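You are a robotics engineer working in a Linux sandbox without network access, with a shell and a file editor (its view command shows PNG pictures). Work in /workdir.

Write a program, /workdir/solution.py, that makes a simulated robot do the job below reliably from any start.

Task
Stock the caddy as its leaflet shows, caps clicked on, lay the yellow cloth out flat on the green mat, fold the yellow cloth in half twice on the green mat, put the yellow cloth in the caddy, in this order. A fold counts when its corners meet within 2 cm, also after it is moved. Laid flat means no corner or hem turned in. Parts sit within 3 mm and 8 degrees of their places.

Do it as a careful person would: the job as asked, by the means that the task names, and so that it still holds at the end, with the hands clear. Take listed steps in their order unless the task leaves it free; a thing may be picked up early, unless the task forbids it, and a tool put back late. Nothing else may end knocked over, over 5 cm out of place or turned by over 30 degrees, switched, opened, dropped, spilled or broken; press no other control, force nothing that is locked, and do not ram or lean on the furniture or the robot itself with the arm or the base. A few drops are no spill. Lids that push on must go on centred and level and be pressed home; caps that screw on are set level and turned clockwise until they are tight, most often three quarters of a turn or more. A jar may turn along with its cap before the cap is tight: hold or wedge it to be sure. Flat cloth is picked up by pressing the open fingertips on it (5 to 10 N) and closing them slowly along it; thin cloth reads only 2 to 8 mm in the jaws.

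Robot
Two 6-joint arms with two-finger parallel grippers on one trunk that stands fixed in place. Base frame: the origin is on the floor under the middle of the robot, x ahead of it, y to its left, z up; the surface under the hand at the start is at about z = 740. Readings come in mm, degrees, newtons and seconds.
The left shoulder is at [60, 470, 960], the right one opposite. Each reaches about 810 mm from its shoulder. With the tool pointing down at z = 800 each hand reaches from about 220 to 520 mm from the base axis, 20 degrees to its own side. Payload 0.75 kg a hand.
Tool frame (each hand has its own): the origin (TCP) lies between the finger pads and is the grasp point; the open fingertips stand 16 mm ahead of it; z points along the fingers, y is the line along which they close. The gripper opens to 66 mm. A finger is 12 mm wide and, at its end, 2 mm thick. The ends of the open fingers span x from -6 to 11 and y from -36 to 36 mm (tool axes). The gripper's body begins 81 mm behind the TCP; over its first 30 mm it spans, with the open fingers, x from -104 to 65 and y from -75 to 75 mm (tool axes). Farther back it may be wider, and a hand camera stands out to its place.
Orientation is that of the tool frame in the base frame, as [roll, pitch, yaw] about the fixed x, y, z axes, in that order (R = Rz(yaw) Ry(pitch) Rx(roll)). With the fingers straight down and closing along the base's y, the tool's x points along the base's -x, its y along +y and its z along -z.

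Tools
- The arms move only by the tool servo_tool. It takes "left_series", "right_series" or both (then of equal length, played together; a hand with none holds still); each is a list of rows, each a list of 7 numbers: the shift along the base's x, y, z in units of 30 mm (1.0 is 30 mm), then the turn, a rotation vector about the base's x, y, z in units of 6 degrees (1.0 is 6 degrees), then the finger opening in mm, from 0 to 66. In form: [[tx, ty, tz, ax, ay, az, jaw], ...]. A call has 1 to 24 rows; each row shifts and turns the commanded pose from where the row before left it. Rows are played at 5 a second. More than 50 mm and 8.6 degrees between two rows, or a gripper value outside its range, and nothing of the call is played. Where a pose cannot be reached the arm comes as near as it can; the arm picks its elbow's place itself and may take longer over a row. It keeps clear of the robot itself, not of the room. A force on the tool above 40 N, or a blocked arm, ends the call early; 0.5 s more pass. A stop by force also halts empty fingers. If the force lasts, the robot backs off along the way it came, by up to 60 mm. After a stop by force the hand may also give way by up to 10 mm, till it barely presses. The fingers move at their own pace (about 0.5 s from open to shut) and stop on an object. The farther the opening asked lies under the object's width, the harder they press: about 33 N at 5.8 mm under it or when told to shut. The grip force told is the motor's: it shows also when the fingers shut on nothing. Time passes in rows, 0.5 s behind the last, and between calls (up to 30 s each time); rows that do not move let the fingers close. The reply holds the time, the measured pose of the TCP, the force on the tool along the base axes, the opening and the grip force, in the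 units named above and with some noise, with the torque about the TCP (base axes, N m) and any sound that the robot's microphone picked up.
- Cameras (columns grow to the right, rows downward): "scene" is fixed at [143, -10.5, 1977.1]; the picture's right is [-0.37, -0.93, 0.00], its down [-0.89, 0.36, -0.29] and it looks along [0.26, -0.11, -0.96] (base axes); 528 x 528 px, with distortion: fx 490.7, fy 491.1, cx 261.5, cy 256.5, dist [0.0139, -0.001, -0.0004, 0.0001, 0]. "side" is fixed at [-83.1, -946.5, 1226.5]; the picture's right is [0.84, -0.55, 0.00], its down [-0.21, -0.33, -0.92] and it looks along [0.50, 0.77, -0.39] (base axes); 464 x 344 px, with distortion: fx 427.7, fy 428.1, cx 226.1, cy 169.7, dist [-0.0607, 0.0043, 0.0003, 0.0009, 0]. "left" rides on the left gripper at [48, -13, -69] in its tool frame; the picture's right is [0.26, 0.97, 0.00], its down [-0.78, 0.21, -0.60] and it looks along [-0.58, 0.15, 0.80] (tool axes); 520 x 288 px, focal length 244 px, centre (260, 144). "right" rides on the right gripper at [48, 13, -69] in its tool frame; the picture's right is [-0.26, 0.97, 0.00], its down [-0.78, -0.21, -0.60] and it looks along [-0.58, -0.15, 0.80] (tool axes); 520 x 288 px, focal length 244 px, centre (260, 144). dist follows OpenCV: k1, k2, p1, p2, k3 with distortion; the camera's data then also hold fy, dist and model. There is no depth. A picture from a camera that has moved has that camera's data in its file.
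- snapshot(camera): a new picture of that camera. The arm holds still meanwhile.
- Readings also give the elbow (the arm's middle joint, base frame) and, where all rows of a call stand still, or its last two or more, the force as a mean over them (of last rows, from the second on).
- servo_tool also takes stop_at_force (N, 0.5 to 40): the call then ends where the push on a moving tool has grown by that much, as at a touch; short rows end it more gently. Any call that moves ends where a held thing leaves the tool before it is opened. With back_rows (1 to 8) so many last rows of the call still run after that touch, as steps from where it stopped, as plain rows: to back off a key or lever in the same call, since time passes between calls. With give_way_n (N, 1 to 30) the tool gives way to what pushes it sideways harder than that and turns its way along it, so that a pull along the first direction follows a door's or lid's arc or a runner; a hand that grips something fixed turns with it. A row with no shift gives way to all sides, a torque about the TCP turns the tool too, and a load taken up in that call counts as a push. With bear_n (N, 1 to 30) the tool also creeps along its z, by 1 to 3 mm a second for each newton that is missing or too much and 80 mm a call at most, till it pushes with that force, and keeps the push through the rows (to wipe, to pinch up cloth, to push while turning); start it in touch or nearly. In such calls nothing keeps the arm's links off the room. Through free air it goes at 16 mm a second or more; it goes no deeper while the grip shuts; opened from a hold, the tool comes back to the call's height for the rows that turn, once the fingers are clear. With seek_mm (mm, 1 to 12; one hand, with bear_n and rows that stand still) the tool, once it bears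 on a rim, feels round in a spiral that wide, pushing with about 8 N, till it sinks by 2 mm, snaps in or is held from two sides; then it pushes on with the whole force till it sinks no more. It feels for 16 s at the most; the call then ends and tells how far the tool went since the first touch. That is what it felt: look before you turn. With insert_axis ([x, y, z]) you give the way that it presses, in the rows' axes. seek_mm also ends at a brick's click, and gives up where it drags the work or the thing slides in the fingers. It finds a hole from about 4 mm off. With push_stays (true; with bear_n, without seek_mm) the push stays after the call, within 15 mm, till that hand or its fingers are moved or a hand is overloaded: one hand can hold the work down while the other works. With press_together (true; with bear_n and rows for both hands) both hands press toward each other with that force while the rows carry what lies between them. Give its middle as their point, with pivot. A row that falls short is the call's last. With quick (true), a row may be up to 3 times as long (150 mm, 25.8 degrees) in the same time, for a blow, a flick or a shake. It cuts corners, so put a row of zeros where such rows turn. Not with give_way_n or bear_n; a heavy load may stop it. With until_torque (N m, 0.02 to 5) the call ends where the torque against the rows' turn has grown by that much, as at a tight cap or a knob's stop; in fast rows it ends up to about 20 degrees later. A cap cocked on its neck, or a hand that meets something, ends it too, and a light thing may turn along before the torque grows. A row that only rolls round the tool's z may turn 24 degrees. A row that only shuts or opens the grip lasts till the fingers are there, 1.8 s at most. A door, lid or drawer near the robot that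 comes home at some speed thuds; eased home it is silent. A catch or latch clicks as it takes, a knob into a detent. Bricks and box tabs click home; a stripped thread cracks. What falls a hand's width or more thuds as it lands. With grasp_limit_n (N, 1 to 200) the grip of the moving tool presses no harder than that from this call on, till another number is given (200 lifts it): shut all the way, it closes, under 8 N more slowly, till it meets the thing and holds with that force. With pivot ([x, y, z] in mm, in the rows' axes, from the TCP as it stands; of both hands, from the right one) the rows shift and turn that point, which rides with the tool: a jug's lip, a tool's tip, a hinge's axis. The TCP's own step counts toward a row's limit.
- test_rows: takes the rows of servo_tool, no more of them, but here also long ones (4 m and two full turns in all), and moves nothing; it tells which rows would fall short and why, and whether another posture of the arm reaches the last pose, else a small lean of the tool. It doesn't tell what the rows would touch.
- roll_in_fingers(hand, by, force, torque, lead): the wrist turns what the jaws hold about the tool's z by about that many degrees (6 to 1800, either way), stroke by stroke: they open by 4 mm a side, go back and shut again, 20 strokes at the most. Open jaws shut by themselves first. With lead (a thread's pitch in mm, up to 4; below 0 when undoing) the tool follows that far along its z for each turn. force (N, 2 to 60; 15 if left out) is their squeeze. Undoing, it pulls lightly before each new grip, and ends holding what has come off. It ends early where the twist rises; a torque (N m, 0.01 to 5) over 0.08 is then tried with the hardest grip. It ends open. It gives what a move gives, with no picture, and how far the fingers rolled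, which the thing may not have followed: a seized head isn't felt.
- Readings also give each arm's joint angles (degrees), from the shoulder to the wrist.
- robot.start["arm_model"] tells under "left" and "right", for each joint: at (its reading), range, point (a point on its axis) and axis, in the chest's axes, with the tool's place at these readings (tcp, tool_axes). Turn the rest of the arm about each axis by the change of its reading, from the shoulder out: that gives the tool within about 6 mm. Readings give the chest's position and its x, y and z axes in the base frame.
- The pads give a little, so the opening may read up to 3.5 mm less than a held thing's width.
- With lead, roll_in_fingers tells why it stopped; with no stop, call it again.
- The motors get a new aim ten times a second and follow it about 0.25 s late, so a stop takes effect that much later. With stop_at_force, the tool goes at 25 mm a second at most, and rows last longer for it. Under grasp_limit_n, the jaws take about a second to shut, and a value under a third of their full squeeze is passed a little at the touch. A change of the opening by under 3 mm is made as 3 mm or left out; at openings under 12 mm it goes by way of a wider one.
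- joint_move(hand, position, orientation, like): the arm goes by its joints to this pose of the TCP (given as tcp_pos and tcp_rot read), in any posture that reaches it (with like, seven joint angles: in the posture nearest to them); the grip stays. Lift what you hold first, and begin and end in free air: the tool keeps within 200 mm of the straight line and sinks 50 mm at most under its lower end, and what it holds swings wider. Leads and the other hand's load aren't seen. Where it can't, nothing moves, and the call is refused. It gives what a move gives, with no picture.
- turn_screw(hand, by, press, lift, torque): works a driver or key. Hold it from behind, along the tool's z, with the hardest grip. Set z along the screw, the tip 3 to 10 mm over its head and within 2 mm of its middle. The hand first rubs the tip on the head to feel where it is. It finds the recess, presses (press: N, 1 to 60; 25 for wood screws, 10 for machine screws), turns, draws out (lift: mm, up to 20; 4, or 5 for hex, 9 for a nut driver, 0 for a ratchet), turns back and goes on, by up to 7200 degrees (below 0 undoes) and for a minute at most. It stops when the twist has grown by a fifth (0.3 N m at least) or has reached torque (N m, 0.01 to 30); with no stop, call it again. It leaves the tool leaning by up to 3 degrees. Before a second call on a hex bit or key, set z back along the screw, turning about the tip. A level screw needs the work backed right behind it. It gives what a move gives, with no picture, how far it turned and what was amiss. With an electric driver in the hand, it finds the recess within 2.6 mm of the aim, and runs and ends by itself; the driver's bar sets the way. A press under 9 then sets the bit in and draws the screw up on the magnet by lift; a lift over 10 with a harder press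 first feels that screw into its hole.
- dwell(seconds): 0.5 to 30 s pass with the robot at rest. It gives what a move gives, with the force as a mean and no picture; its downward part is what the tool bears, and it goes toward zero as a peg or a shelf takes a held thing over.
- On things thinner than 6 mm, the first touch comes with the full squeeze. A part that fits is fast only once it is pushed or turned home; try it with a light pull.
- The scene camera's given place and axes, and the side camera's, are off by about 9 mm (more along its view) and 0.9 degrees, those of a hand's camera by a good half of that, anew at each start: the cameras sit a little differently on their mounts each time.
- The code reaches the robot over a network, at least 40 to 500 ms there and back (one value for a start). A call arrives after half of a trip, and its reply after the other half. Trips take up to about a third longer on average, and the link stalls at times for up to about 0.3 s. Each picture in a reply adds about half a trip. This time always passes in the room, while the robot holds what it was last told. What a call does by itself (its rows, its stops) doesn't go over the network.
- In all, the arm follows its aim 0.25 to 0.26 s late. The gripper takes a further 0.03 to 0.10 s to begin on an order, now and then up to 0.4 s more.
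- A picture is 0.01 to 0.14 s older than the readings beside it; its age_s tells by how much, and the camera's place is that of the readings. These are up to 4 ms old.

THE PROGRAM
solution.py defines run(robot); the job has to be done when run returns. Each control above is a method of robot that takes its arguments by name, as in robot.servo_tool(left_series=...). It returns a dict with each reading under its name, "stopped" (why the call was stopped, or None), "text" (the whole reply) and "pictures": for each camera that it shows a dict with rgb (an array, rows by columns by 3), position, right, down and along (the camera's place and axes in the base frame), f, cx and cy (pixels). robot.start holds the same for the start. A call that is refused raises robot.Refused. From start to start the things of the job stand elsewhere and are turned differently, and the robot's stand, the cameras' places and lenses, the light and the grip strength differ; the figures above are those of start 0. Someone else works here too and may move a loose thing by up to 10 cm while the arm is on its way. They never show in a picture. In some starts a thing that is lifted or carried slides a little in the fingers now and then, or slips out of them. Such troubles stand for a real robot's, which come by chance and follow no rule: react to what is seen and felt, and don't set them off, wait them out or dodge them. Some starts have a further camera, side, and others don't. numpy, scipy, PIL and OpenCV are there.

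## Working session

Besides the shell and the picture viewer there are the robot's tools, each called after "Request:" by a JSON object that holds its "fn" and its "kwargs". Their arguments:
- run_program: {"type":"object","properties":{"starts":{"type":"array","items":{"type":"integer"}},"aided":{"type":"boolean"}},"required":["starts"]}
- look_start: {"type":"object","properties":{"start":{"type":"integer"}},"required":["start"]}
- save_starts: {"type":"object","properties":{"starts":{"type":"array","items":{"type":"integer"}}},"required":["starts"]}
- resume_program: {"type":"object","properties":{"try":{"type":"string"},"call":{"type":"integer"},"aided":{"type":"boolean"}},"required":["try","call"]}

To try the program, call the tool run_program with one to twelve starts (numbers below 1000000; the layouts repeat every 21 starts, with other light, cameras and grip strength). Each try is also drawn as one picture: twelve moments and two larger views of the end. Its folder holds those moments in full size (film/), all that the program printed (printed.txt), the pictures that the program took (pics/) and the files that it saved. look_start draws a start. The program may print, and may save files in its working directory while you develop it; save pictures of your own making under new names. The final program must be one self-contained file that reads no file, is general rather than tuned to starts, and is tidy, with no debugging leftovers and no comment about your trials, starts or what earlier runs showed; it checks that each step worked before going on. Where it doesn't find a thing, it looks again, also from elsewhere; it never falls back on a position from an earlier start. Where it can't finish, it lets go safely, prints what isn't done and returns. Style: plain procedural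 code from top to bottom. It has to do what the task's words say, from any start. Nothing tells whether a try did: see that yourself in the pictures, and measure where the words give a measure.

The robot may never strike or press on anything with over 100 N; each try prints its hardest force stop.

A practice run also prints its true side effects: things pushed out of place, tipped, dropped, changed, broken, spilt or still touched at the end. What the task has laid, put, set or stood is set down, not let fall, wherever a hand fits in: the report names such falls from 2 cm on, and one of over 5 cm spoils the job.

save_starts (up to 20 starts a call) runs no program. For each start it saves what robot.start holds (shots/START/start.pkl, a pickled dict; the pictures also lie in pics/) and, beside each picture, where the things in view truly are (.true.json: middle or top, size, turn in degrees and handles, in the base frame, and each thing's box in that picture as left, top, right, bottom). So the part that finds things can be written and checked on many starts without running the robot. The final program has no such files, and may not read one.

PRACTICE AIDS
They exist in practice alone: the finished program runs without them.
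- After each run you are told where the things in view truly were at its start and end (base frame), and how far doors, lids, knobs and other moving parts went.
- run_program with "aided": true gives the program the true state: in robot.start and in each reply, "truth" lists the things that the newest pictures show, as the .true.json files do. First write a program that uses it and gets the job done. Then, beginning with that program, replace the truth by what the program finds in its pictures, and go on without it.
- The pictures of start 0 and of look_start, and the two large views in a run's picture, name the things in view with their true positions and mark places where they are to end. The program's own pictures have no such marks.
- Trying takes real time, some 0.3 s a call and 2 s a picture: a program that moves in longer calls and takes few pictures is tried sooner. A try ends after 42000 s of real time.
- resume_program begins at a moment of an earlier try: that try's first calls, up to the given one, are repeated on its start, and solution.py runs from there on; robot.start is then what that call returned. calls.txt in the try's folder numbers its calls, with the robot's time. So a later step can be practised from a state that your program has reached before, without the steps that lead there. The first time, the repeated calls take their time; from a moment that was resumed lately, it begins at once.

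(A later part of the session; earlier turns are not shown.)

Request:
{"fn": "run_program", "kwargs": {"starts": [127,128,129,130,131,132,133,134,135,136,137,138]}}

```text
start 127: the program ran to its end; ended at 754 s after 436 calls; force stops 0; side effects: none; picture: runs/069_start127/film.png
truly, at the start (base frame, mm): blue spray bottle middle [412.0, -445.0, 793.0], turned 9.0 degrees; swab tube middle [510.0, -413.0, 781.0], turned 136.0 degrees; yellow dusting brush middle [323.0, -206.0, 785.0], turned -73.0 degrees; red air puffer middle [404.0, 41.0, 796.0], turned -85.0 degrees; orange spray cap middle [329.0, -28.0, 752.0], turned -75.0 degrees; green swab lid middle [328.0, -149.0, 748.0], turned 165.0 degrees; yellow cloth middle [509.0, -32.0, 756.0], its own corners [[458.0, 3.0, 741.0], [438.0, -77.0, 749.0], [621.0, -75.0, 741.0], [522.0, 33.0, 741.0]], 27% lying open; green mat top [574.0, 15.0, 740.0], turned -90.0 degrees; caddy top [471.0, -260.0, 744.0], turned -90.0 degrees; white cleaning caddy middle [500.0, -260.0, 754.0], turned -90.0 degrees; caddy leaflet middle [750.0, -194.0, 873.0], turned -90.0 degrees; brass thumb nut middle [357.0, -570.0, 750.0], turned -90.0 degrees
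truly, at the end (base frame, mm): blue spray bottle middle [601.0, -190.0, 797.0], turned 91.0 degrees; swab tube middle [602.0, -237.0, 785.0], turned 171.0 degrees; yellow dusting brush middle [602.0, -280.0, 789.0], turned -91.0 degrees; red air puffer middle [601.0, -328.0, 800.0], turned -97.0 degrees; orange spray cap middle [601.0, -190.0, 842.0], turned -109.0 degrees; green swab lid middle [602.0, -237.0, 824.0], turned -112.0 degrees; yellow cloth middle [479.0, -269.0, 748.0], its own corners [[555.0, -203.0, 747.0], [554.0, -209.0, 752.0], [557.0, -208.0, 745.0], [558.0, -208.0, 747.0]], 26% lying open; green mat top [574.0, 15.0, 740.0], turned -90.0 degrees; caddy top [471.0, -260.0, 744.0], turned -90.0 degrees; brass thumb nut middle [357.0, -570.0, 750.0], turned -90.0 degrees; finned aluminium block middle [447.0, -598.0, 757.0], turned -86.0 degrees; brass thumb nut middle [357.0, -626.0, 750.0], turned -90.0 degrees; burnt processor middle [262.0, -583.0, 755.0], turned -90.0 degrees; pink chip rest middle [262.0, -583.0, 746.0], turned -90.0 degrees; white cleaning caddy middle [500.0, -260.0, 754.0], turned -90.0 degrees; white data lead middle [392.0, 722.0, 743.0]
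The bottle is in its place.
The tube is in its place.
The brush is in its place.
The puffer is in its place.
The lid is in its place.
The cap is in its place.
The cloth lies flat, with its corners within 4 mm of a square's.
Fold 1 lies flush; its edges are straight within 5 mm.
Fold 2 lies flush; its edges are straight within 9 mm.
The top corner shows 9 mm within the pad's outline; 20 mm will do from there.
The top corner shows 11 mm within the pad's outline; 28 mm will do from there.
Fold 2 lies flush; its edges are straight within 6 mm.
The top corner shows 10 mm within the pad's outline; 20 mm will do from there.
The top corner shows 12 mm within the pad's outline; 28 mm will do from there.
The caddy is stocked, and the cloth lies folded in it.

start 128: the program ran to its end; ended at 2233 s after 1161 calls; force stops 0; side effects: none; picture: runs/069_start128/film.png
truly, at the start (base frame, mm): blue spray bottle middle [427.0, 68.0, 793.0], turned 163.0 degrees; swab tube middle [472.0, -370.0, 781.0], turned -32.0 degrees; yellow dusting brush middle [280.0, -174.0, 785.0], turned -78.0 degrees; red air puffer middle [368.0, -4.0, 796.0], turned 71.0 degrees; orange spray cap middle [292.0, -382.0, 752.0], turned -180.0 degrees; green swab lid middle [316.0, -304.0, 748.0], turned 39.0 degrees; yellow cloth middle [538.0, 10.0, 758.0], its own corners [[502.0, 43.0, 741.0], [480.0, -34.0, 747.0], [645.0, -58.0, 741.0], [556.0, 65.0, 741.0]], 24% lying open; green mat top [574.0, 65.0, 740.0], turned -90.0 degrees; caddy top [471.0, -210.0, 744.0], turned -90.0 degrees; white cleaning caddy middle [500.0, -210.0, 754.0], turned -90.0 degrees
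truly, at the end (base frame, mm): blue spray bottle middle [600.0, -140.0, 797.0], turned 152.0 degrees; swab tube middle [600.0, -188.0, 785.0], turned 44.0 degrees; yellow dusting brush middle [599.0, -231.0, 789.0], turned -90.0 degrees; red air puffer middle [598.0, -278.0, 800.0], turned 57.0 degrees; orange spray cap middle [600.0, -140.0, 842.0], turned -139.0 degrees; green swab lid middle [600.0, -188.0, 824.0], turned 115.0 degrees; yellow cloth middle [481.0, -226.0, 749.0], its own corners [[559.0, -162.0, 746.0], [551.0, -166.0, 745.0], [558.0, -167.0, 750.0], [558.0, -161.0, 748.0]], 26% lying open; green mat top [574.0, 65.0, 740.0], turned -90.0 degrees; caddy top [469.0, -209.0, 744.0], turned -91.0 degrees; brass thumb nut middle [357.0, -520.0, 750.0], turned -90.0 degrees; finned aluminium block middle [447.0, -548.0, 757.0], turned -86.0 degrees; brass thumb nut middle [357.0, -576.0, 750.0], turned -90.0 degrees; burnt processor middle [262.0, -533.0, 755.0], turned -90.0 degrees; pink chip rest middle [262.0, -533.0, 746.0], turned -90.0 degrees; black clamp bar middle [257.0, -718.0, 744.0], turned -88.0 degrees; white cleaning caddy middle [498.0, -209.0, 754.0], turned -91.0 degrees
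The bottle is in its place.
The tube is in its place.
The brush is in its place.
The puffer is in its place.
The lid is in its place.
The cap is in its place.
The cloth lies flat, with its corners within 6 mm of a square's.
Fold 1 lies flush; its edges are straight within 6 mm.
Fold 2 is askew; its edges are straight within 13 mm.
The cloth is laid out anew.
The cloth lies flat, with its corners within 6 mm of a square's.
Fold 1 is askew; its edges are straight within 10 mm.
The cloth is laid out anew.
The cloth lies flat, with its corners within 7 mm of a square's.
Fold 1 lies flush; its edges are straight within 6 mm.
Fold 2 lies flush; its edges are straight within 6 mm.
The top corner shows 7 mm within the pad's outline; 22 mm will do from there.
The top corner shows 12 mm within the pad's outline; 31 mm will do from there.
Fold 2 lies flush; its edges are straight within 6 mm.
The top corner shows 8 mm within the pad's outline; 22 mm will do from there.
The top corner shows 9 mm within the pad's outline; 32 mm will do from there.
The caddy is stocked, and the cloth lies folded in it.

start 129: the program ran to its end; ended at 893 s after 571 calls; force stops 0; side effects: none; picture: runs/069_start129/film.png
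truly, at the start (base frame, mm): blue spray bottle middle [374.0, -201.0, 793.0], turned 73.0 degrees; swab tube middle [353.0, -400.0, 781.0], turned -75.0 degrees; yellow dusting brush middle [367.0, -288.0, 785.0], turned -96.0 degrees; red air puffer middle [504.0, -71.0, 796.0], turned 70.0 degrees; orange spray cap middle [372.0, 80.0, 752.0], turned 139.0 degrees; green swab lid middle [482.0, -410.0, 748.0], turned -130.0 degrees; yellow cloth middle [565.0, 8.0, 758.0], its own corners [[520.0, 42.0, 741.0], [475.0, -22.0, 754.0], [668.0, -53.0, 741.0], [560.0, 66.0, 755.0]], 27% lying open; green mat top [624.0, 15.0, 740.0], turned -90.0 degrees; caddy top [521.0, -260.0, 744.0], turned -90.0 degrees; white cleaning caddy middle [550.0, -260.0, 754.0], turned -90.0 degrees
truly, at the end (base frame, mm): blue spray bottle middle [652.0, -189.0, 797.0], turned 121.0 degrees; swab tube middle [652.0, -237.0, 785.0], turned -119.0 degrees; yellow dusting brush middle [652.0, -279.0, 789.0], turned -90.0 degrees; red air puffer middle [652.0, -327.0, 800.0], turned 75.0 degrees; orange spray cap middle [652.0, -189.0, 842.0], turned 82.0 degrees; green swab lid middle [652.0, -237.0, 824.0], turned 117.0 degrees; yellow cloth middle [523.0, -268.0, 749.0], its own corners [[600.0, -205.0, 746.0], [594.0, -208.0, 745.0], [604.0, -214.0, 753.0], [603.0, -205.0, 746.0]], 27% lying open; green mat top [624.0, 15.0, 740.0], turned -90.0 degrees; caddy top [521.0, -260.0, 744.0], turned -90.0 degrees; brass thumb nut middle [407.0, -570.0, 750.0], turned -90.0 degrees; burnt processor middle [312.0, -583.0, 755.0], turned -90.0 degrees; pink chip rest middle [312.0, -583.0, 746.0], turned -90.0 degrees; brass thumb nut middle [407.0, -626.0, 750.0], turned -90.0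 degrees; finned aluminium block middle [497.0, -598.0, 757.0], turned -86.0 degrees; black clamp bar middle [307.0, -768.0, 744.0], turned -88.0 degrees; white data lead middle [442.0, 722.0, 743.0]
The bottle is in its place.
The tube is in its place.
The brush is in its place.
The puffer is in its place.
The lid is in its place.
The cap is in its place.
The cloth lies flat, with its corners within 6 mm of a square's.
Fold 1 lies flush; its edges are straight within 7 mm.
Fold 2 lies flush; its edges are straight within 8 mm.
The top corner shows 11 mm within the pad's outline; 20 mm will do from there.
The top corner shows 13 mm within the pad's outline; 28 mm will do from there.
Fold 2 lies flush; its edges are straight within 6 mm.
The top corner shows 11 mm within the pad's outline; 20 mm will do from there.
The top corner shows 14 mm within the pad's outline; 28 mm will do from there.
The caddy is stocked, and the cloth lies folded in it.

start 130: the program ran to its end; ended at 721 s after 453 calls; force stops 0; side effects: none; picture: runs/069_start130/film.png
truly, at the start (base frame, mm): blue spray bottle middle [310.0, -376.0, 793.0], turned -63.0 degrees; swab tube middle [397.0, -416.0, 781.0], turned -2.0 degrees; yellow dusting brush middle [303.0, -288.0, 785.0], turned -66.0 degrees; red air puffer middle [411.0, -2.0, 796.0], turned -20.0 degrees; orange spray cap middle [307.0, -137.0, 752.0], turned -124.0 degrees; green swab lid middle [477.0, -122.0, 748.0], turned -169.0 degrees; yellow cloth middle [511.0, -10.0, 758.0], its own corners [[455.0, 13.0, 743.0], [451.0, -64.0, 746.0], [619.0, -69.0, 741.0], [525.0, 52.0, 741.0]], 24% lying open; green mat top [574.0, 15.0, 740.0], turned -90.0 degrees; caddy top [471.0, -260.0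, 744.0], turned -90.0 degrees; white cleaning caddy middle [500.0, -260.0, 754.0], turned -90.0 degrees; brass thumb nut middle [357.0, -570.0, 750.0], turned -90.0 degrees; caddy leaflet middle [774.0, -210.0, 873.0], turned -90.0 degrees; burnt processor middle [262.0, -583.0, 755.0], turned -90.0 degrees
truly, at the end (base frame, mm): blue spray bottle middle [601.0, -190.0, 797.0], turned 4.0 degrees; swab tube middle [602.0, -237.0, 785.0], turned 78.0 degrees; yellow dusting brush middle [601.0, -280.0, 789.0], turned -90.0 degrees; red air puffer middle [601.0, -328.0, 800.0], turned -33.0 degrees; orange spray cap middle [601.0, -190.0, 842.0], turned 169.0 degrees; green swab lid middle [602.0, -237.0, 824.0], turned 179.0 degrees; yellow cloth middle [478.0, -269.0, 748.0], its own corners [[555.0, -209.0, 750.0], [552.0, -206.0, 745.0], [553.0, -204.0, 747.0], [554.0, -203.0, 748.0]], 26% lying open; green mat top [574.0, 15.0, 740.0], turned -90.0 degrees; caddy top [471.0, -260.0, 744.0], turned -90.0 degrees; brass thumb nut middle [357.0, -570.0, 750.0], turned -90.0 degrees; finned aluminium block middle [447.0, -598.0, 757.0], turned -86.0 degrees; brass thumb nut middle [357.0, -626.0, 750.0], turned -90.0 degrees; burnt processor middle [262.0, -583.0, 755.0], turned -90.0 degrees; pink chip rest middle [262.0, -583.0, 746.0], turned -90.0 degrees; white cleaning caddy middle [500.0, -260.0, 754.0], turned -90.0 degrees; white data lead middle [392.0, 722.0, 743.0]
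The bottle is in its place.
The tube is in its place.
The brush is in its place.
The puffer is in its place.
The lid is in its place.
The cap is in its place.
The cloth lies flat, with its corners within 4 mm of a square's.
Fold 1 lies flush; its edges are straight within 4 mm.
Fold 1 lies flush; its edges are straight within 4 mm.
Fold 2 lies flush; its edges are straight within 8 mm.
The top corner shows 2 mm within the pad's outline; 20 mm will do from there.
The top corner shows 2 mm within the pad's outline; 28 mm will do from there.
Fold 2 lies flush; its edges are straight within 7 mm.
The top corner shows 9 mm within the pad's outline; 20 mm will do from there.
The top corner shows 11 mm within the pad's outline; 28 mm will do from there.
The caddy is stocked, and the cloth lies folded in it.

start 131: the program ran to its end; ended at 1463 s after 970 calls; force stops 0; side effects: none; picture: runs/069_start131/film.png
truly, at the start (base frame, mm): blue spray bottle middle [294.0, 38.0, 793.0], turned -24.0 degrees; swab tube middle [456.0, -414.0, 781.0], turned 94.0 degrees; yellow dusting brush middle [314.0, -206.0, 785.0], turned -88.0 degrees; red air puffer middle [491.0, -79.0, 796.0], turned 46.0 degrees; orange spray cap middle [314.0, -79.0, 752.0], turned -86.0 degrees; green swab lid middle [362.0, -398.0, 748.0], turned -97.0 degrees; yellow cloth middle [481.0, 24.0, 758.0], its own corners [[432.0, 59.0, 741.0], [399.0, -10.0, 747.0], [594.0, -38.0, 741.0], [481.0, 83.0, 748.0]], 28% lying open; green mat top [574.0, 15.0, 740.0], turned -90.0 degrees; caddy top [471.0, -260.0, 744.0], turned -90.0 degrees
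truly, at the end (base frame, mm): blue spray bottle middle [601.0, -190.0, 797.0], turned -57.0 degrees; swab tube middle [602.0, -238.0, 785.0], turned 162.0 degrees; yellow dusting brush middle [602.0, -279.0, 789.0], turned -92.0 degrees; red air puffer middle [601.0, -327.0, 800.0], turned 51.0 degrees; orange spray cap middle [601.0, -190.0, 842.0], turned -69.0 degrees; green swab lid middle [602.0, -238.0, 824.0], turned -124.0 degrees; yellow cloth middle [473.0, -274.0, 749.0], its own corners [[552.0, -219.0, 745.0], [554.0, -218.0, 750.0], [554.0, -212.0, 750.0], [550.0, -218.0, 753.0]], 26% lying open; green mat top [574.0, 15.0, 740.0], turned -90.0 degrees; caddy top [471.0, -260.0, 744.0], turned -90.0 degrees; brass thumb nut middle [357.0, -570.0, 750.0], turned -90.0 degrees; finned aluminium block middle [447.0, -598.0, 757.0], turned -86.0 degrees; burnt processor middle [262.0, -583.0, 755.0], turned -90.0 degrees; brass thumb nut middle [357.0, -626.0, 750.0], turned -90.0 degrees; pink chip rest middle [262.0, -583.0, 746.0], turned -90.0 degrees; white cleaning caddy middle [500.0, -260.0, 754.0], turned -90.0 degrees; white data lead middle [392.0, 722.0, 743.0]
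The bottle is in its place.
The tube is in its place.
The brush is in its place.
The puffer is in its place.
The lid is in its place.
The cap is in its place.
The cloth lies flat, with its corners within 7 mm of a square's.
Fold 1 is askew; its edges are straight within 6 mm.
The cloth is laid out anew.
The cloth lies flat, with its corners within 6 mm of a square's.
Fold 1 lies flush; its edges are straight within 4 mm.
Fold 2 lies flush; its edges are straight within 8 mm.
The top corner shows 11 mm within the pad's outline; 21 mm will do from there.
The top corner shows 13 mm within the pad's outline; 29 mm will do from there.
Fold 2 lies flush; its edges are straight within 5 mm.
The top corner shows 9 mm within the pad's outline; 21 mm will do from there.
The top corner shows 11 mm within the pad's outline; 29 mm will do from there.
The caddy is stocked, and the cloth lies folded in it.

start 132: the program ran to its end; ended at 3998 s after 2457 calls; force stops 0; side effects: none; picture: runs/069_start132/film.png
truly, at the start (base frame, mm): blue spray bottle middle [288.0, -202.0, 793.0], turned -95.0 degrees; swab tube middle [374.0, -412.0, 781.0], turned -82.0 degrees; yellow dusting brush middle [292.0, -328.0, 785.0], turned -67.0 degrees; red air puffer middle [394.0, -41.0, 796.0], turned -152.0 degrees; orange spray cap middle [329.0, -424.0, 752.0], turned -143.0 degrees; green swab lid middle [361.0, -104.0, 748.0], turned 57.0 degrees; yellow cloth middle [506.0, 65.0, 756.0], its own corners [[463.0, 108.0, 741.0], [424.0, 38.0, 754.0], [586.0, -8.0, 741.0], [534.0, 128.0, 742.0]], 29% lying open; green mat top [574.0, 15.0, 740.0], turned -90.0 degrees; caddy top [471.0, -260.0, 744.0], turned -90.0 degrees; white cleaning caddy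 middle [500.0, -260.0, 754.0], turned -90.0 degrees; caddy leaflet middle [764.0, -210.0, 873.0], turned -95.0 degrees; brass thumb nut middle [357.0, -570.0, 750.0], turned -90.0 degrees; finned aluminium block middle [447.0, -598.0, 757.0], turned -86.0 degrees; burnt processor middle [262.0, -583.0, 755.0], turned -90.0 degrees
truly, at the end (base frame, mm): blue spray bottle middle [598.0, -201.0, 797.0], turned -51.0 degrees; swab tube middle [599.0, -249.0, 785.0], turned 13.0 degrees; yellow dusting brush middle [601.0, -291.0, 789.0], turned -89.0 degrees; red air puffer middle [604.0, -340.0, 800.0], turned -158.0 degrees; orange spray cap middle [598.0, -201.0, 842.0], turned -137.0 degrees; green swab lid middle [599.0, -249.0, 824.0], turned 128.0 degrees; yellow cloth middle [413.0, 14.0, 742.0], its own corners [[271.0, 162.0, 741.0], [279.0, -128.0, 741.0], [554.0, -130.0, 756.0], [566.0, 153.0, 749.0]], 98% lying open; green mat top [574.0, 15.0, 740.0], turned -90.0 degrees; caddy top [469.0, -277.0, 744.0], turned -88.0 degrees; brass thumb nut middle [357.0, -570.0, 750.0], turned -90.0 degrees; finned aluminium block middle [447.0, -598.0, 757.0], turned -86.0 degrees; brass thumb nut middle [357.0, -626.0, 750.0], turned -90.0 degrees; burnt processor middle [262.0, -583.0, 755.0], turned -90.0 degrees; pink chip rest middle [262.0, -583.0, 746.0], turned -90.0 degrees; white cleaning caddy middle [498.0, -276.0, 754.0], turned -88.0 degrees; white data lead middle [392.0, 722.0, 743.0]
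The bottle is in its place.
The tube is in its place.
The brush is in its place.
The puffer is in its place.
The lid is in its place.
The cap is in its place.
The cloth lies flat, with its corners within 4 mm of a square's.
Fold 1 lies flush; its edges are straight within 5 mm.
Fold 1 lies flush; its edges are straight within 4 mm.
Fold 1 is askew; its edges are straight within 20 mm.
The cloth is laid out anew.
The cloth lies flat, with its corners within 7 mm of a square's.
Fold 1 lies flush; its edges are straight within 5 mm.
Fold 2 is askew; its edges are straight within 15 mm.
The cloth is laid out anew.
The cloth lies flat, with its corners within 6 mm of a square's.
Fold 1 lies flush; its edges are straight within 5 mm.
Fold 2 lies flush; its edges are straight within 8 mm.
The top corner shows 17 mm within the pad's outline; 21 mm will do from there.
The top corner shows 19 mm within the pad's outline; 29 mm will do from there.
Fold 2 lies flush; its edges are straight within 10 mm.
The top corner shows 32 mm within the pad's outline; 21 mm will do from there.
The cloth is laid out anew.
The cloth lies flat, with its corners within 5 mm of a square's.
Fold 1 lies flush; its edges are straight within 5 mm.
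Fold 2 is askew; its edges are straight within 9 mm.
The cloth is laid out anew.
The cloth lies flat, with its corners within 8 mm of a square's.
Fold 1 is askew; its edges are straight within 11 mm.
The cloth is laid out anew.
Not finished: the cloth could not be laid out flat. Not done: cloth.

start 133: the program ran to its end; ended at 2359 s after 1328 calls; force stops 0; side effects: none; picture: runs/069_start133/film.png
truly, at the start (base frame, mm): blue spray bottle middle [301.0, -373.0, 793.0], turned -42.0 degrees; swab tube middle [459.0, -466.0, 781.0], turned 52.0 degrees; yellow dusting brush middle [287.0, -252.0, 785.0], turned -84.0 degrees; red air puffer middle [358.0, 7.0, 796.0], turned 175.0 degrees; orange spray cap middle [387.0, -417.0, 752.0], turned 33.0 degrees; green swab lid middle [330.0, -227.0, 748.0], turned -19.0 degrees; yellow cloth middle [488.0, 7.0, 757.0], its own corners [[452.0, 72.0, 741.0], [431.0, -51.0, 750.0], [536.0, -78.0, 741.0], [547.0, 57.0, 741.0]], 30% lying open; green mat top [574.0, 16.0, 740.0], turned -90.0 degrees; caddy top [471.0, -260.0, 744.0], turned -90.0 degrees; white cleaning caddy middle [500.0, -260.0, 754.0], turned -90.0 degrees; caddy leaflet middle [775.0, -227.0, 873.0], turned -90.0 degrees; brass thumb nut middle [357.0, -570.0, 750.0], turned -90.0 degrees; finned aluminium block middle [447.0, -598.0, 757.0], turned -86.0 degrees; burnt processor middle [262.0, -583.0, 755.0], turned -90.0 degrees; pink chip rest middle [262.0, -583.0, 746.0], turned -90.0 degrees
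truly, at the end (base frame, mm): blue spray bottle middle [602.0, -189.0, 797.0], turned 27.0 degrees; swab tube middle [603.0, -237.0, 785.0], turned 125.0 degrees; yellow dusting brush middle [602.0, -279.0, 789.0], turned -92.0 degrees; red air puffer middle [603.0, -328.0, 800.0], turned 165.0 degrees; orange spray cap middle [602.0, -189.0, 842.0], turned -19.0 degrees; green swab lid middle [603.0, -237.0, 824.0], turned 43.0 degrees; yellow cloth middle [476.0, -269.0, 749.0], its own corners [[551.0, -200.0, 752.0], [545.0, -208.0, 753.0], [547.0, -208.0, 745.0], [553.0, -205.0, 745.0]], 26% lying open; green mat top [574.0, 16.0, 740.0], turned -90.0 degrees; caddy top [471.0, -260.0, 744.0], turned -90.0 degrees; brass thumb nut middle [357.0, -570.0, 750.0], turned -90.0 degrees; finned aluminium block middle [447.0, -598.0, 757.0], turned -86.0 degrees; brass thumb nut middle [357.0, -626.0, 750.0], turned -90.0 degrees; burnt processor middle [262.0, -583.0, 755.0], turned -90.0 degrees; pink chip rest middle [262.0, -583.0, 746.0], turned -90.0 degrees; white cleaning caddy middle [501.0, -260.0, 754.0], turned -90.0 degrees; black clamp bar middle [257.0, -768.0, 744.0], turned -88.0 degrees
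The bottle is in its place.
The tube is in its place.
The brush is in its place.
The puffer is in its place.
The lid is in its place.
The cap is in its place.
The cloth lies flat, with its corners within 4 mm of a square's.
Fold 1 lies flush; its edges are straight within 4 mm.
Fold 2 is askew; its edges are straight within 36 mm.
The cloth is laid out anew.
The cloth lies flat, with its corners within 7 mm of a square's.
Fold 1 lies flush; its edges are straight within 5 mm.
Fold 2 lies flush; its edges are straight within 6 mm.
The top corner shows 62 mm within the pad's outline; 21 mm will do from there.
The cloth is laid out anew.
The cloth lies flat, with its corners within 4 mm of a square's.
Fold 1 lies flush; its edges are straight within 6 mm.
Fold 2 is askew; its edges are straight within 16 mm.
The cloth is laid out anew.
The cloth lies flat, with its corners within 5 mm of a square's.
Fold 1 lies flush; its edges are straight within 5 mm.
Fold 1 lies flush; its edges are straight within 5 mm.
Fold 2 lies flush; its edges are straight within 9 mm.
The top corner shows 17 mm within the pad's outline; 22 mm will do from there.
The top corner shows 18 mm within the pad's outline; 32 mm will do from there.
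Fold 2 lies flush; its edges are straight within 5 mm.
The top corner shows 16 mm within the pad's outline; 22 mm will do from there.
The top corner shows 20 mm within the pad's outline; 32 mm will do from there.
The caddy is stocked, and the cloth lies folded in it.

start 134: the program ran to its end; ended at 644 s after 468 calls; force stops 0; side effects: none; picture: runs/069_start134/film.png
truly, at the start (base frame, mm): blue spray bottle middle [303.0, -392.0, 793.0], turned -68.0 degrees; swab tube middle [377.0, -478.0, 781.0], turned 148.0 degrees; yellow dusting brush middle [289.0, -313.0, 785.0], turned -108.0 degrees; red air puffer middle [421.0, -72.0, 796.0], turned 39.0 degrees; orange spray cap middle [476.0, -424.0, 752.0], turned -19.0 degrees; green swab lid middle [325.0, -156.0, 748.0], turned -5.0 degrees; yellow cloth middle [438.0, 36.0, 756.0], its own corners [[408.0, 75.0, 741.0], [354.0, 34.0, 748.0], [512.0, -74.0, 741.0], [478.0, 84.0, 746.0]], 26% lying open; green mat top [574.0, 15.0, 740.0], turned -90.0 degrees; caddy top [471.0, -260.0, 744.0], turned -90.0 degrees; white cleaning caddy middle [500.0, -260.0, 754.0], turned -90.0 degrees; brass thumb nut middle [357.0, -570.0, 750.0], turned -90.0 degrees; finned aluminium block middle [447.0, -598.0, 757.0], turned -86.0 degrees; caddy leaflet middle [773.0, -244.0, 873.0], turned -91.0 degrees; burnt processor middle [262.0, -583.0, 755.0], turned -90.0 degrees; brass thumb nut middle [357.0, -626.0, 750.0], turned -90.0 degrees; pink chip rest middle [262.0, -583.0, 746.0], turned -90.0 degrees
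truly, at the end (base frame, mm): blue spray bottle middle [601.0, -190.0, 797.0], turned 3.0 degrees; swab tube middle [602.0, -237.0, 785.0], turned -105.0 degrees; yellow dusting brush middle [602.0, -280.0, 789.0], turned -92.0 degrees; red air puffer middle [602.0, -327.0, 800.0], turned 35.0 degrees; orange spray cap middle [601.0, -190.0, 842.0], turned -72.0 degrees; green swab lid middle [602.0, -237.0, 824.0], turned 80.0 degrees; yellow cloth middle [478.0, -266.0, 748.0], its own corners [[555.0, -209.0, 752.0], [553.0, -204.0, 745.0], [553.0, -202.0, 747.0], [555.0, -201.0, 752.0]], 26% lying open; green mat top [574.0, 15.0, 740.0], turned -90.0 degrees; caddy top [471.0, -260.0, 744.0], turned -90.0 degrees; brass thumb nut middle [357.0, -570.0, 750.0], turned -90.0 degrees; finned aluminium block middle [447.0, -598.0, 757.0], turned -86.0 degrees; brass thumb nut middle [357.0, -626.0, 750.0], turned -90.0 degrees; burnt processor middle [262.0, -583.0, 755.0], turned -90.0 degrees; pink chip rest middle [262.0, -583.0, 746.0], turned -90.0 degrees; white cleaning caddy middle [500.0, -260.0, 754.0], turned -90.0 degrees; white data lead middle [392.0, 722.0, 743.0]
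The bottle is in its place.
The tube is in its place.
The brush is in its place.
The puffer is in its place.
The lid is in its place.
The cap is in its place.
The cloth lies flat, with its corners within 4 mm of a square's.
Fold 1 lies flush; its edges are straight within 5 mm.
Fold 2 lies flush; its edges are straight within 6 mm.
The top corner shows 11 mm within the pad's outline; 20 mm will do from there.
The top corner shows 11 mm within the pad's outline; 28 mm will do from there.
Fold 2 lies flush; its edges are straight within 6 mm.
The top corner shows 10 mm within the pad's outline; 20 mm will do from there.
The top corner shows 14 mm within the pad's outline; 28 mm will do from there.
The caddy is stocked, and the cloth lies folded in it.

start 135: the program ran to its end; ended at 1208 s after 793 calls; force stops 0; side effects: none; picture: runs/069_start135/film.png
truly, at the start (base frame, mm): blue spray bottle middle [396.0, 22.0, 793.0], turned 56.0 degrees; swab tube middle [385.0, -441.0, 781.0], turned -100.0 degrees; yellow dusting brush middle [298.0, -294.0, 785.0], turned -74.0 degrees; red air puffer middle [264.0, 6.0, 796.0], turned 122.0 degrees; orange spray cap middle [295.0, -78.0, 752.0], turned 175.0 degrees; green swab lid middle [300.0, -350.0, 748.0], turned 98.0 degrees; yellow cloth middle [485.0, -70.0, 756.0], its own corners [[438.0, -37.0, 741.0], [412.0, -108.0, 745.0], [594.0, -115.0, 741.0], [481.0, 3.0, 743.0]], 28% lying open; green mat top [574.0, 15.0, 740.0], turned -90.0 degrees; caddy top [471.0, -260.0, 744.0], turned -90.0 degrees; white cleaning caddy middle [500.0, -260.0, 754.0], turned -90.0 degrees
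truly, at the end (base frame, mm): blue spray bottle middle [602.0, -189.0, 797.0], turned 31.0 degrees; swab tube middle [602.0, -237.0, 785.0], turned -1.0 degrees; yellow dusting brush middle [602.0, -280.0, 789.0], turned -88.0 degrees; red air puffer middle [601.0, -327.0, 800.0], turned 100.0 degrees; orange spray cap middle [602.0, -189.0, 842.0], turned 101.0 degrees; green swab lid middle [602.0, -237.0, 824.0], turned 42.0 degrees; yellow cloth middle [461.0, -264.0, 749.0], its own corners [[538.0, -205.0, 755.0], [539.0, -199.0, 746.0], [535.0, -203.0, 746.0], [536.0, -205.0, 745.0]], 27% lying open; green mat top [574.0, 15.0, 740.0], turned -90.0 degrees; caddy top [471.0, -260.0, 744.0], turned -90.0 degrees; brass thumb nut middle [357.0, -570.0, 750.0], turned -90.0 degrees; finned aluminium block middle [447.0, -598.0, 757.0], turned -86.0 degrees; brass thumb nut middle [357.0, -626.0, 750.0], turned -90.0 degrees; burnt processor middle [262.0, -583.0, 755.0], turned -90.0 degrees; pink chip rest middle [262.0, -583.0, 746.0], turned -90.0 degrees; white cleaning caddy middle [500.0, -260.0, 754.0], turned -90.0 degrees; white data lead middle [392.0, 722.0, 743.0]
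The bottle is in its place.
The tube is in its place.
The brush is in its place.
The puffer is in its place.
The lid is in its place.
The cap is in its place.
The cloth lies flat, with its corners within 6 mm of a square's.
Fold 1 lies flush; its edges are straight within 6 mm.
Fold 2 is askew; its edges are straight within 8 mm.
The cloth is laid out anew.
The cloth lies flat, with its corners within 7 mm of a square's.
Fold 1 lies flush; its edges are straight within 6 mm.
Fold 2 lies flush; its edges are straight within 10 mm.
The top corner shows 13 mm within the pad's outline; 20 mm will do from there.
The top corner shows 15 mm within the pad's outline; 28 mm will do from there.
Fold 2 lies flush; its edges are straight within 9 mm.
The top corner shows 12 mm within the pad's outline; 21 mm will do from there.
The top corner shows 15 mm within the pad's outline; 28 mm will do from there.
The caddy is stocked, and the cloth lies folded in it.

start 136: the program ran to its end; ended at 328 s after 210 calls; force stops 0; side effects: none; picture: runs/069_start136/film.png
truly, at the start (base frame, mm): blue spray bottle middle [306.0, -173.0, 793.0], turned -172.0 degrees; swab tube middle [393.0, -449.0, 781.0], turned -26.0 degrees; yellow dusting brush middle [291.0, -296.0, 785.0], turned -95.0 degrees; red air puffer middle [392.0, -38.0, 796.0], turned 162.0 degrees; orange spray cap middle [290.0, 63.0, 752.0], turned 79.0 degrees; green swab lid middle [281.0, -230.0, 748.0], turned 47.0 degrees; yellow cloth middle [424.0, 20.0, 758.0], its own corners [[393.0, 67.0, 741.0], [338.0, 8.0, 763.0], [504.0, -44.0, 741.0], [445.0, 79.0, 744.0]], 26% lying open; green mat top [574.0, 15.0, 740.0], turned -90.0 degrees; caddy top [471.0, -260.0,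 744.0], turned -90.0 degrees; white cleaning caddy middle [500.0, -260.0, 754.0], turned -90.0 degrees
truly, at the end (base frame, mm): blue spray bottle middle [603.0, -189.0, 797.0], turned -148.0 degrees; swab tube middle [602.0, -238.0, 785.0], turned 55.0 degrees; yellow dusting brush middle [30.0, -214.0, 53.0], turned -38.0 degrees; red air puffer middle [392.0, -38.0, 796.0], turned 162.0 degrees; orange spray cap middle [290.0, 63.0, 752.0], turned 79.0 degrees; green swab lid middle [281.0, -230.0, 748.0], turned 47.0 degrees; yellow cloth middle [424.0, 20.0, 758.0], its own corners [[393.0, 67.0, 741.0], [338.0, 8.0, 763.0], [504.0, -44.0, 741.0], [445.0, 79.0, 744.0]], 26% lying open; green mat top [574.0, 15.0, 740.0], turned -90.0 degrees; caddy top [471.0, -260.0, 744.0], turned -90.0 degrees; brass thumb nut middle [357.0, -570.0, 750.0], turned -90.0 degrees; finned aluminium block middle [447.0, -598.0, 757.0], turned -86.0 degrees; brass thumb nut middle [357.0, -626.0, 750.0], turned -90.0 degrees; burnt processor middle [262.0, -583.0, 755.0], turned -90.0 degrees; pink chip rest middle [262.0, -583.0, 746.0], turned -90.0 degrees; white cleaning caddy middle [500.0, -260.0, 754.0], turned -90.0 degrees; white data lead middle [392.0, 722.0, 743.0]
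The bottle is in its place.
The tube is in its place.
Not finished: the brush could not be put in its place. Not done: brush, puffer, lid, cap, cloth.

start 137: the program ran to its end; ended at 1911 s after 1210 calls; force stops 0; side effects: none; picture: runs/069_start137/film.png
truly, at the start (base frame, mm): blue spray bottle middle [450.0, 74.0, 793.0], turned 150.0 degrees; swab tube middle [314.0, -292.0, 781.0], turned -127.0 degrees; yellow dusting brush middle [338.0, -154.0, 785.0], turned -86.0 degrees; red air puffer middle [304.0, -84.0, 796.0], turned 10.0 degrees; orange spray cap middle [395.0, -321.0, 752.0], turned 42.0 degrees; green swab lid middle [393.0, -373.0, 748.0], turned -87.0 degrees; yellow cloth middle [474.0, 16.0, 760.0], its own corners [[421.0, 87.0, 741.0], [416.0, -20.0, 741.0], [573.0, -9.0, 741.0], [467.0, 85.0, 751.0]], 26% lying open; green mat top [574.0, 115.0, 740.0], turned -90.0 degrees; caddy top [471.0, -160.0, 744.0], turned -90.0 degrees; white cleaning caddy middle [500.0, -160.0, 754.0], turned -90.0 degrees
truly, at the end (base frame, mm): blue spray bottle middle [598.0, -91.0, 797.0], turned 120.0 degrees; swab tube middle [599.0, -139.0, 785.0], turned -56.0 degrees; yellow dusting brush middle [599.0, -182.0, 789.0], turned -89.0 degrees; red air puffer middle [599.0, -229.0, 800.0], turned -11.0 degrees; orange spray cap middle [598.0, -91.0, 842.0], turned -43.0 degrees; green swab lid middle [599.0, -139.0, 824.0], turned -103.0 degrees; yellow cloth middle [473.0, -171.0, 749.0], its own corners [[546.0, -104.0, 754.0], [547.0, -104.0, 757.0], [548.0, -110.0, 756.0], [547.0, -106.0, 745.0]], 26% lying open; green mat top [574.0, 115.0, 740.0], turned -90.0 degrees; caddy top [468.0, -163.0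, 744.0], turned -89.0 degrees; brass thumb nut middle [357.0, -470.0, 750.0], turned -90.0 degrees; brass thumb nut middle [357.0, -526.0, 750.0], turned -90.0 degrees; finned aluminium block middle [447.0, -498.0, 757.0], turned -86.0 degrees; burnt processor middle [262.0, -483.0, 755.0], turned -90.0 degrees; pink chip rest middle [262.0, -483.0, 746.0], turned -90.0 degrees; black clamp bar middle [257.0, -668.0, 744.0], turned -88.0 degrees; test board leaflet middle [676.0, -688.0, 873.0], turned -90.0 degrees
The bottle is in its place.
The tube is in its place.
The brush is in its place.
The puffer is in its place.
The lid is in its place.
The cap is in its place.
The cloth lies flat, with its corners within 8 mm of a square's.
Fold 1 is askew; its edges are straight within 12 mm.
The cloth is laid out anew.
The cloth lies flat, with its corners within 8 mm of a square's.
Fold 1 lies flush; its edges are straight within 6 mm.
Fold 2 is askew; its edges are straight within 7 mm.
The cloth is laid out anew.
The cloth lies flat, with its corners within 8 mm of a square's.
Fold 1 lies flush; its edges are straight within 7 mm.
Fold 2 lies flush; its edges are straight within 5 mm.
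The top corner shows 5 mm within the pad's outline; 21 mm will do from there.
The top corner shows 6 mm within the pad's outline; 30 mm will do from there.
Fold 2 lies flush; its edges are straight within 5 mm.
The top corner shows 9 mm within the pad's outline; 21 mm will do from there.
The top corner shows 22 mm within the pad's outline; 31 mm will do from there.
The caddy is stocked, and the cloth lies folded in it.

start 138: the program ran to its end; ended at 1878 s after 1118 calls; force stops 0; side effects: none; picture: runs/069_start138/film.png
truly, at the start (base frame, mm): blue spray bottle middle [410.0, -90.0, 793.0], turned 69.0 degrees; swab tube middle [346.0, -409.0, 781.0], turned -90.0 degrees; yellow dusting brush middle [307.0, -273.0, 785.0], turned -76.0 degrees; red air puffer middle [365.0, -24.0, 796.0], turned -150.0 degrees; orange spray cap middle [503.0, -436.0, 752.0], turned 130.0 degrees; green swab lid middle [315.0, -329.0, 748.0], turned 45.0 degrees; yellow cloth middle [445.0, 11.0, 755.0], its own corners [[409.0, 76.0, 741.0], [324.0, 26.0, 748.0], [550.0, -56.0, 741.0], [471.0, 78.0, 741.0]], 32% lying open; green mat top [574.0, 15.0, 740.0], turned -90.0 degrees; caddy top [471.0, -260.0, 744.0], turned -90.0 degrees; white cleaning caddy middle [500.0, -260.0, 754.0], turned -90.0 degrees; brass thumb nut middle [357.0, -570.0, 750.0], turned -90.0 degrees
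truly, at the end (base frame, mm): blue spray bottle middle [601.0, -190.0, 797.0], turned 50.0 degrees; swab tube middle [602.0, -237.0, 785.0], turned 5.0 degrees; yellow dusting brush middle [602.0, -280.0, 789.0], turned -90.0 degrees; red air puffer middle [601.0, -327.0, 800.0], turned -161.0 degrees; orange spray cap middle [601.0, -190.0, 842.0], turned 109.0 degrees; green swab lid middle [602.0, -237.0, 824.0], turned 150.0 degrees; yellow cloth middle [477.0, -273.0, 749.0], its own corners [[555.0, -206.0, 748.0], [556.0, -218.0, 746.0], [555.0, -213.0, 745.0], [554.0, -214.0, 753.0]], 26% lying open; green mat top [574.0, 15.0, 740.0], turned -90.0 degrees; caddy top [471.0, -260.0, 744.0], turned -90.0 degrees; brass thumb nut middle [357.0, -570.0, 750.0], turned -90.0 degrees; finned aluminium block middle [447.0, -598.0, 757.0], turned -86.0 degrees; brass thumb nut middle [357.0, -626.0, 750.0], turned -90.0 degrees; burnt processor middle [262.0, -583.0, 755.0], turned -90.0 degrees; pink chip rest middle [262.0, -583.0, 746.0], turned -90.0 degrees; white cleaning caddy middle [500.0, -260.0, 754.0], turned -90.0 degrees; white data lead middle [392.0, 722.0, 743.0]
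The bottle is in its place.
The tube is in its place.
The brush is in its place.
The puffer is in its place.
The lid is in its place.
The cap is in its place.
The cloth lies flat, with its corners within 6 mm of a square's.
Fold 1 lies flush; its edges are straight within 5 mm.
Fold 2 is askew; its edges are straight within 8 mm.
The cloth is laid out anew.
The cloth lies flat, with its corners within 4 mm of a square's.
Fold 1 lies flush; its edges are straight within 5 mm.
Fold 2 lies flush; its edges are straight within 8 mm.
The top corner shows 10 mm within the pad's outline; 21 mm will do from there.
The top corner shows 10 mm within the pad's outline; 30 mm will do from there.
Fold 2 lies flush; its edges are straight within 6 mm.
The top corner shows 9 mm within the pad's outline; 21 mm will do from there.
The top corner shows 13 mm within the pad's outline; 30 mm will do from there.
The caddy is stocked, and the cloth lies folded in it.
```

```bash
cd /workdir && ls && ls runs | tail -15 && cat runs/069_start136/printed.txt
```

```text
b.sh
build.py
cal1.pkl
cal1.py
cal2.py
cal3.py
cq.py
cr.py
cs.py
cv.py
dev.py
devlog.py
e1.py
e2.py
e3.py
e4.py
e5.py
e6.py
e7.py
e8.py
ed.py
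err.txt
exp
fake.py
final.py
fing.py
fing2.py
flat.pkl
fz.py
kc.py
kz.py
lint.py
lv.py
m2.py
mg.py
mkcal.py
mont.py
ms.py
nf.py
offl.py
ov.py
pics
pol.py
pr.py
reg.py
replay.py
rs.py
runs
sh.py
shots
sol_063.py
sol_069.py
solution.py
src
src_050
src_053
src_059
src_062
src_063
src_068
src_069
src_pre063
src_pre067
start0
strip.py
t1.py
t10.py
t100.py
t101.py
t102.py
t103.py
t104.py
t105.py
t106.py
t107.py
t108.py
t109.py
t11.py
t110.py
t111.py
t112.py
t113.py
t114.py
t115.py
t116.py
t117.py
t118.py
t119.py
t12.py
t120.py
t121.py
t122.py
t123.py
t124.py
t125.py
t126.py
t127.py
t128.py
t129.py
t13.py
t130.py
t14.py
t15.py
t16.py
t17.py
t18.py
t19.py
t2.py
t20.py
t21.py
t22.py
t23.py
t24.py
t25.py
t26.py
t27.py
t28.py
t29.py
t3.py
t30.py
t31.py
t32.py
t33.py
t34.py
t4.py
t40.py
t41.py
t42.py
t43.py
t44.py
t45.py
t46.py
t47.py
t48.py
t49.py
t5.py
t50.py
t51.py
t52.py
t53.py
t54.py
t55.py
t56.py
t57.py
t58.py
t59.py
t6.py
t60.py
t61.py
t62.py
t63.py
t64.py
t65.py
t66.py
t67.py
t68.py
t69.py
t7.py
t70.py
t71.py
t72.py
t73.py
t74.py
t75.py
t76.py
t77.py
t78.py
t79.py
t8.py
t80.py
t81.py
t82.py
t83.py
t84.py
t85.py
t86.py
t87.py
t88.py
t89.py
t9.py
t90.py
t91.py
t92.py
t93.py
t94.py
t95.py
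t96.py
t97.py
t98.py
t99.py
two.sh
v
v.sh
views068.pkl
views068b.pkl
068_start124
068_start125
068_start126
069_start127
069_start128
069_start129
069_start130
069_start131
069_start132
069_start133
069_start134
069_start135
069_start136
069_start137
069_start138
The bottle is in its place.
The tube is in its place.
Not finished: the brush could not be put in its place. Not done: brush, puffer, lid, cap, cloth.
```

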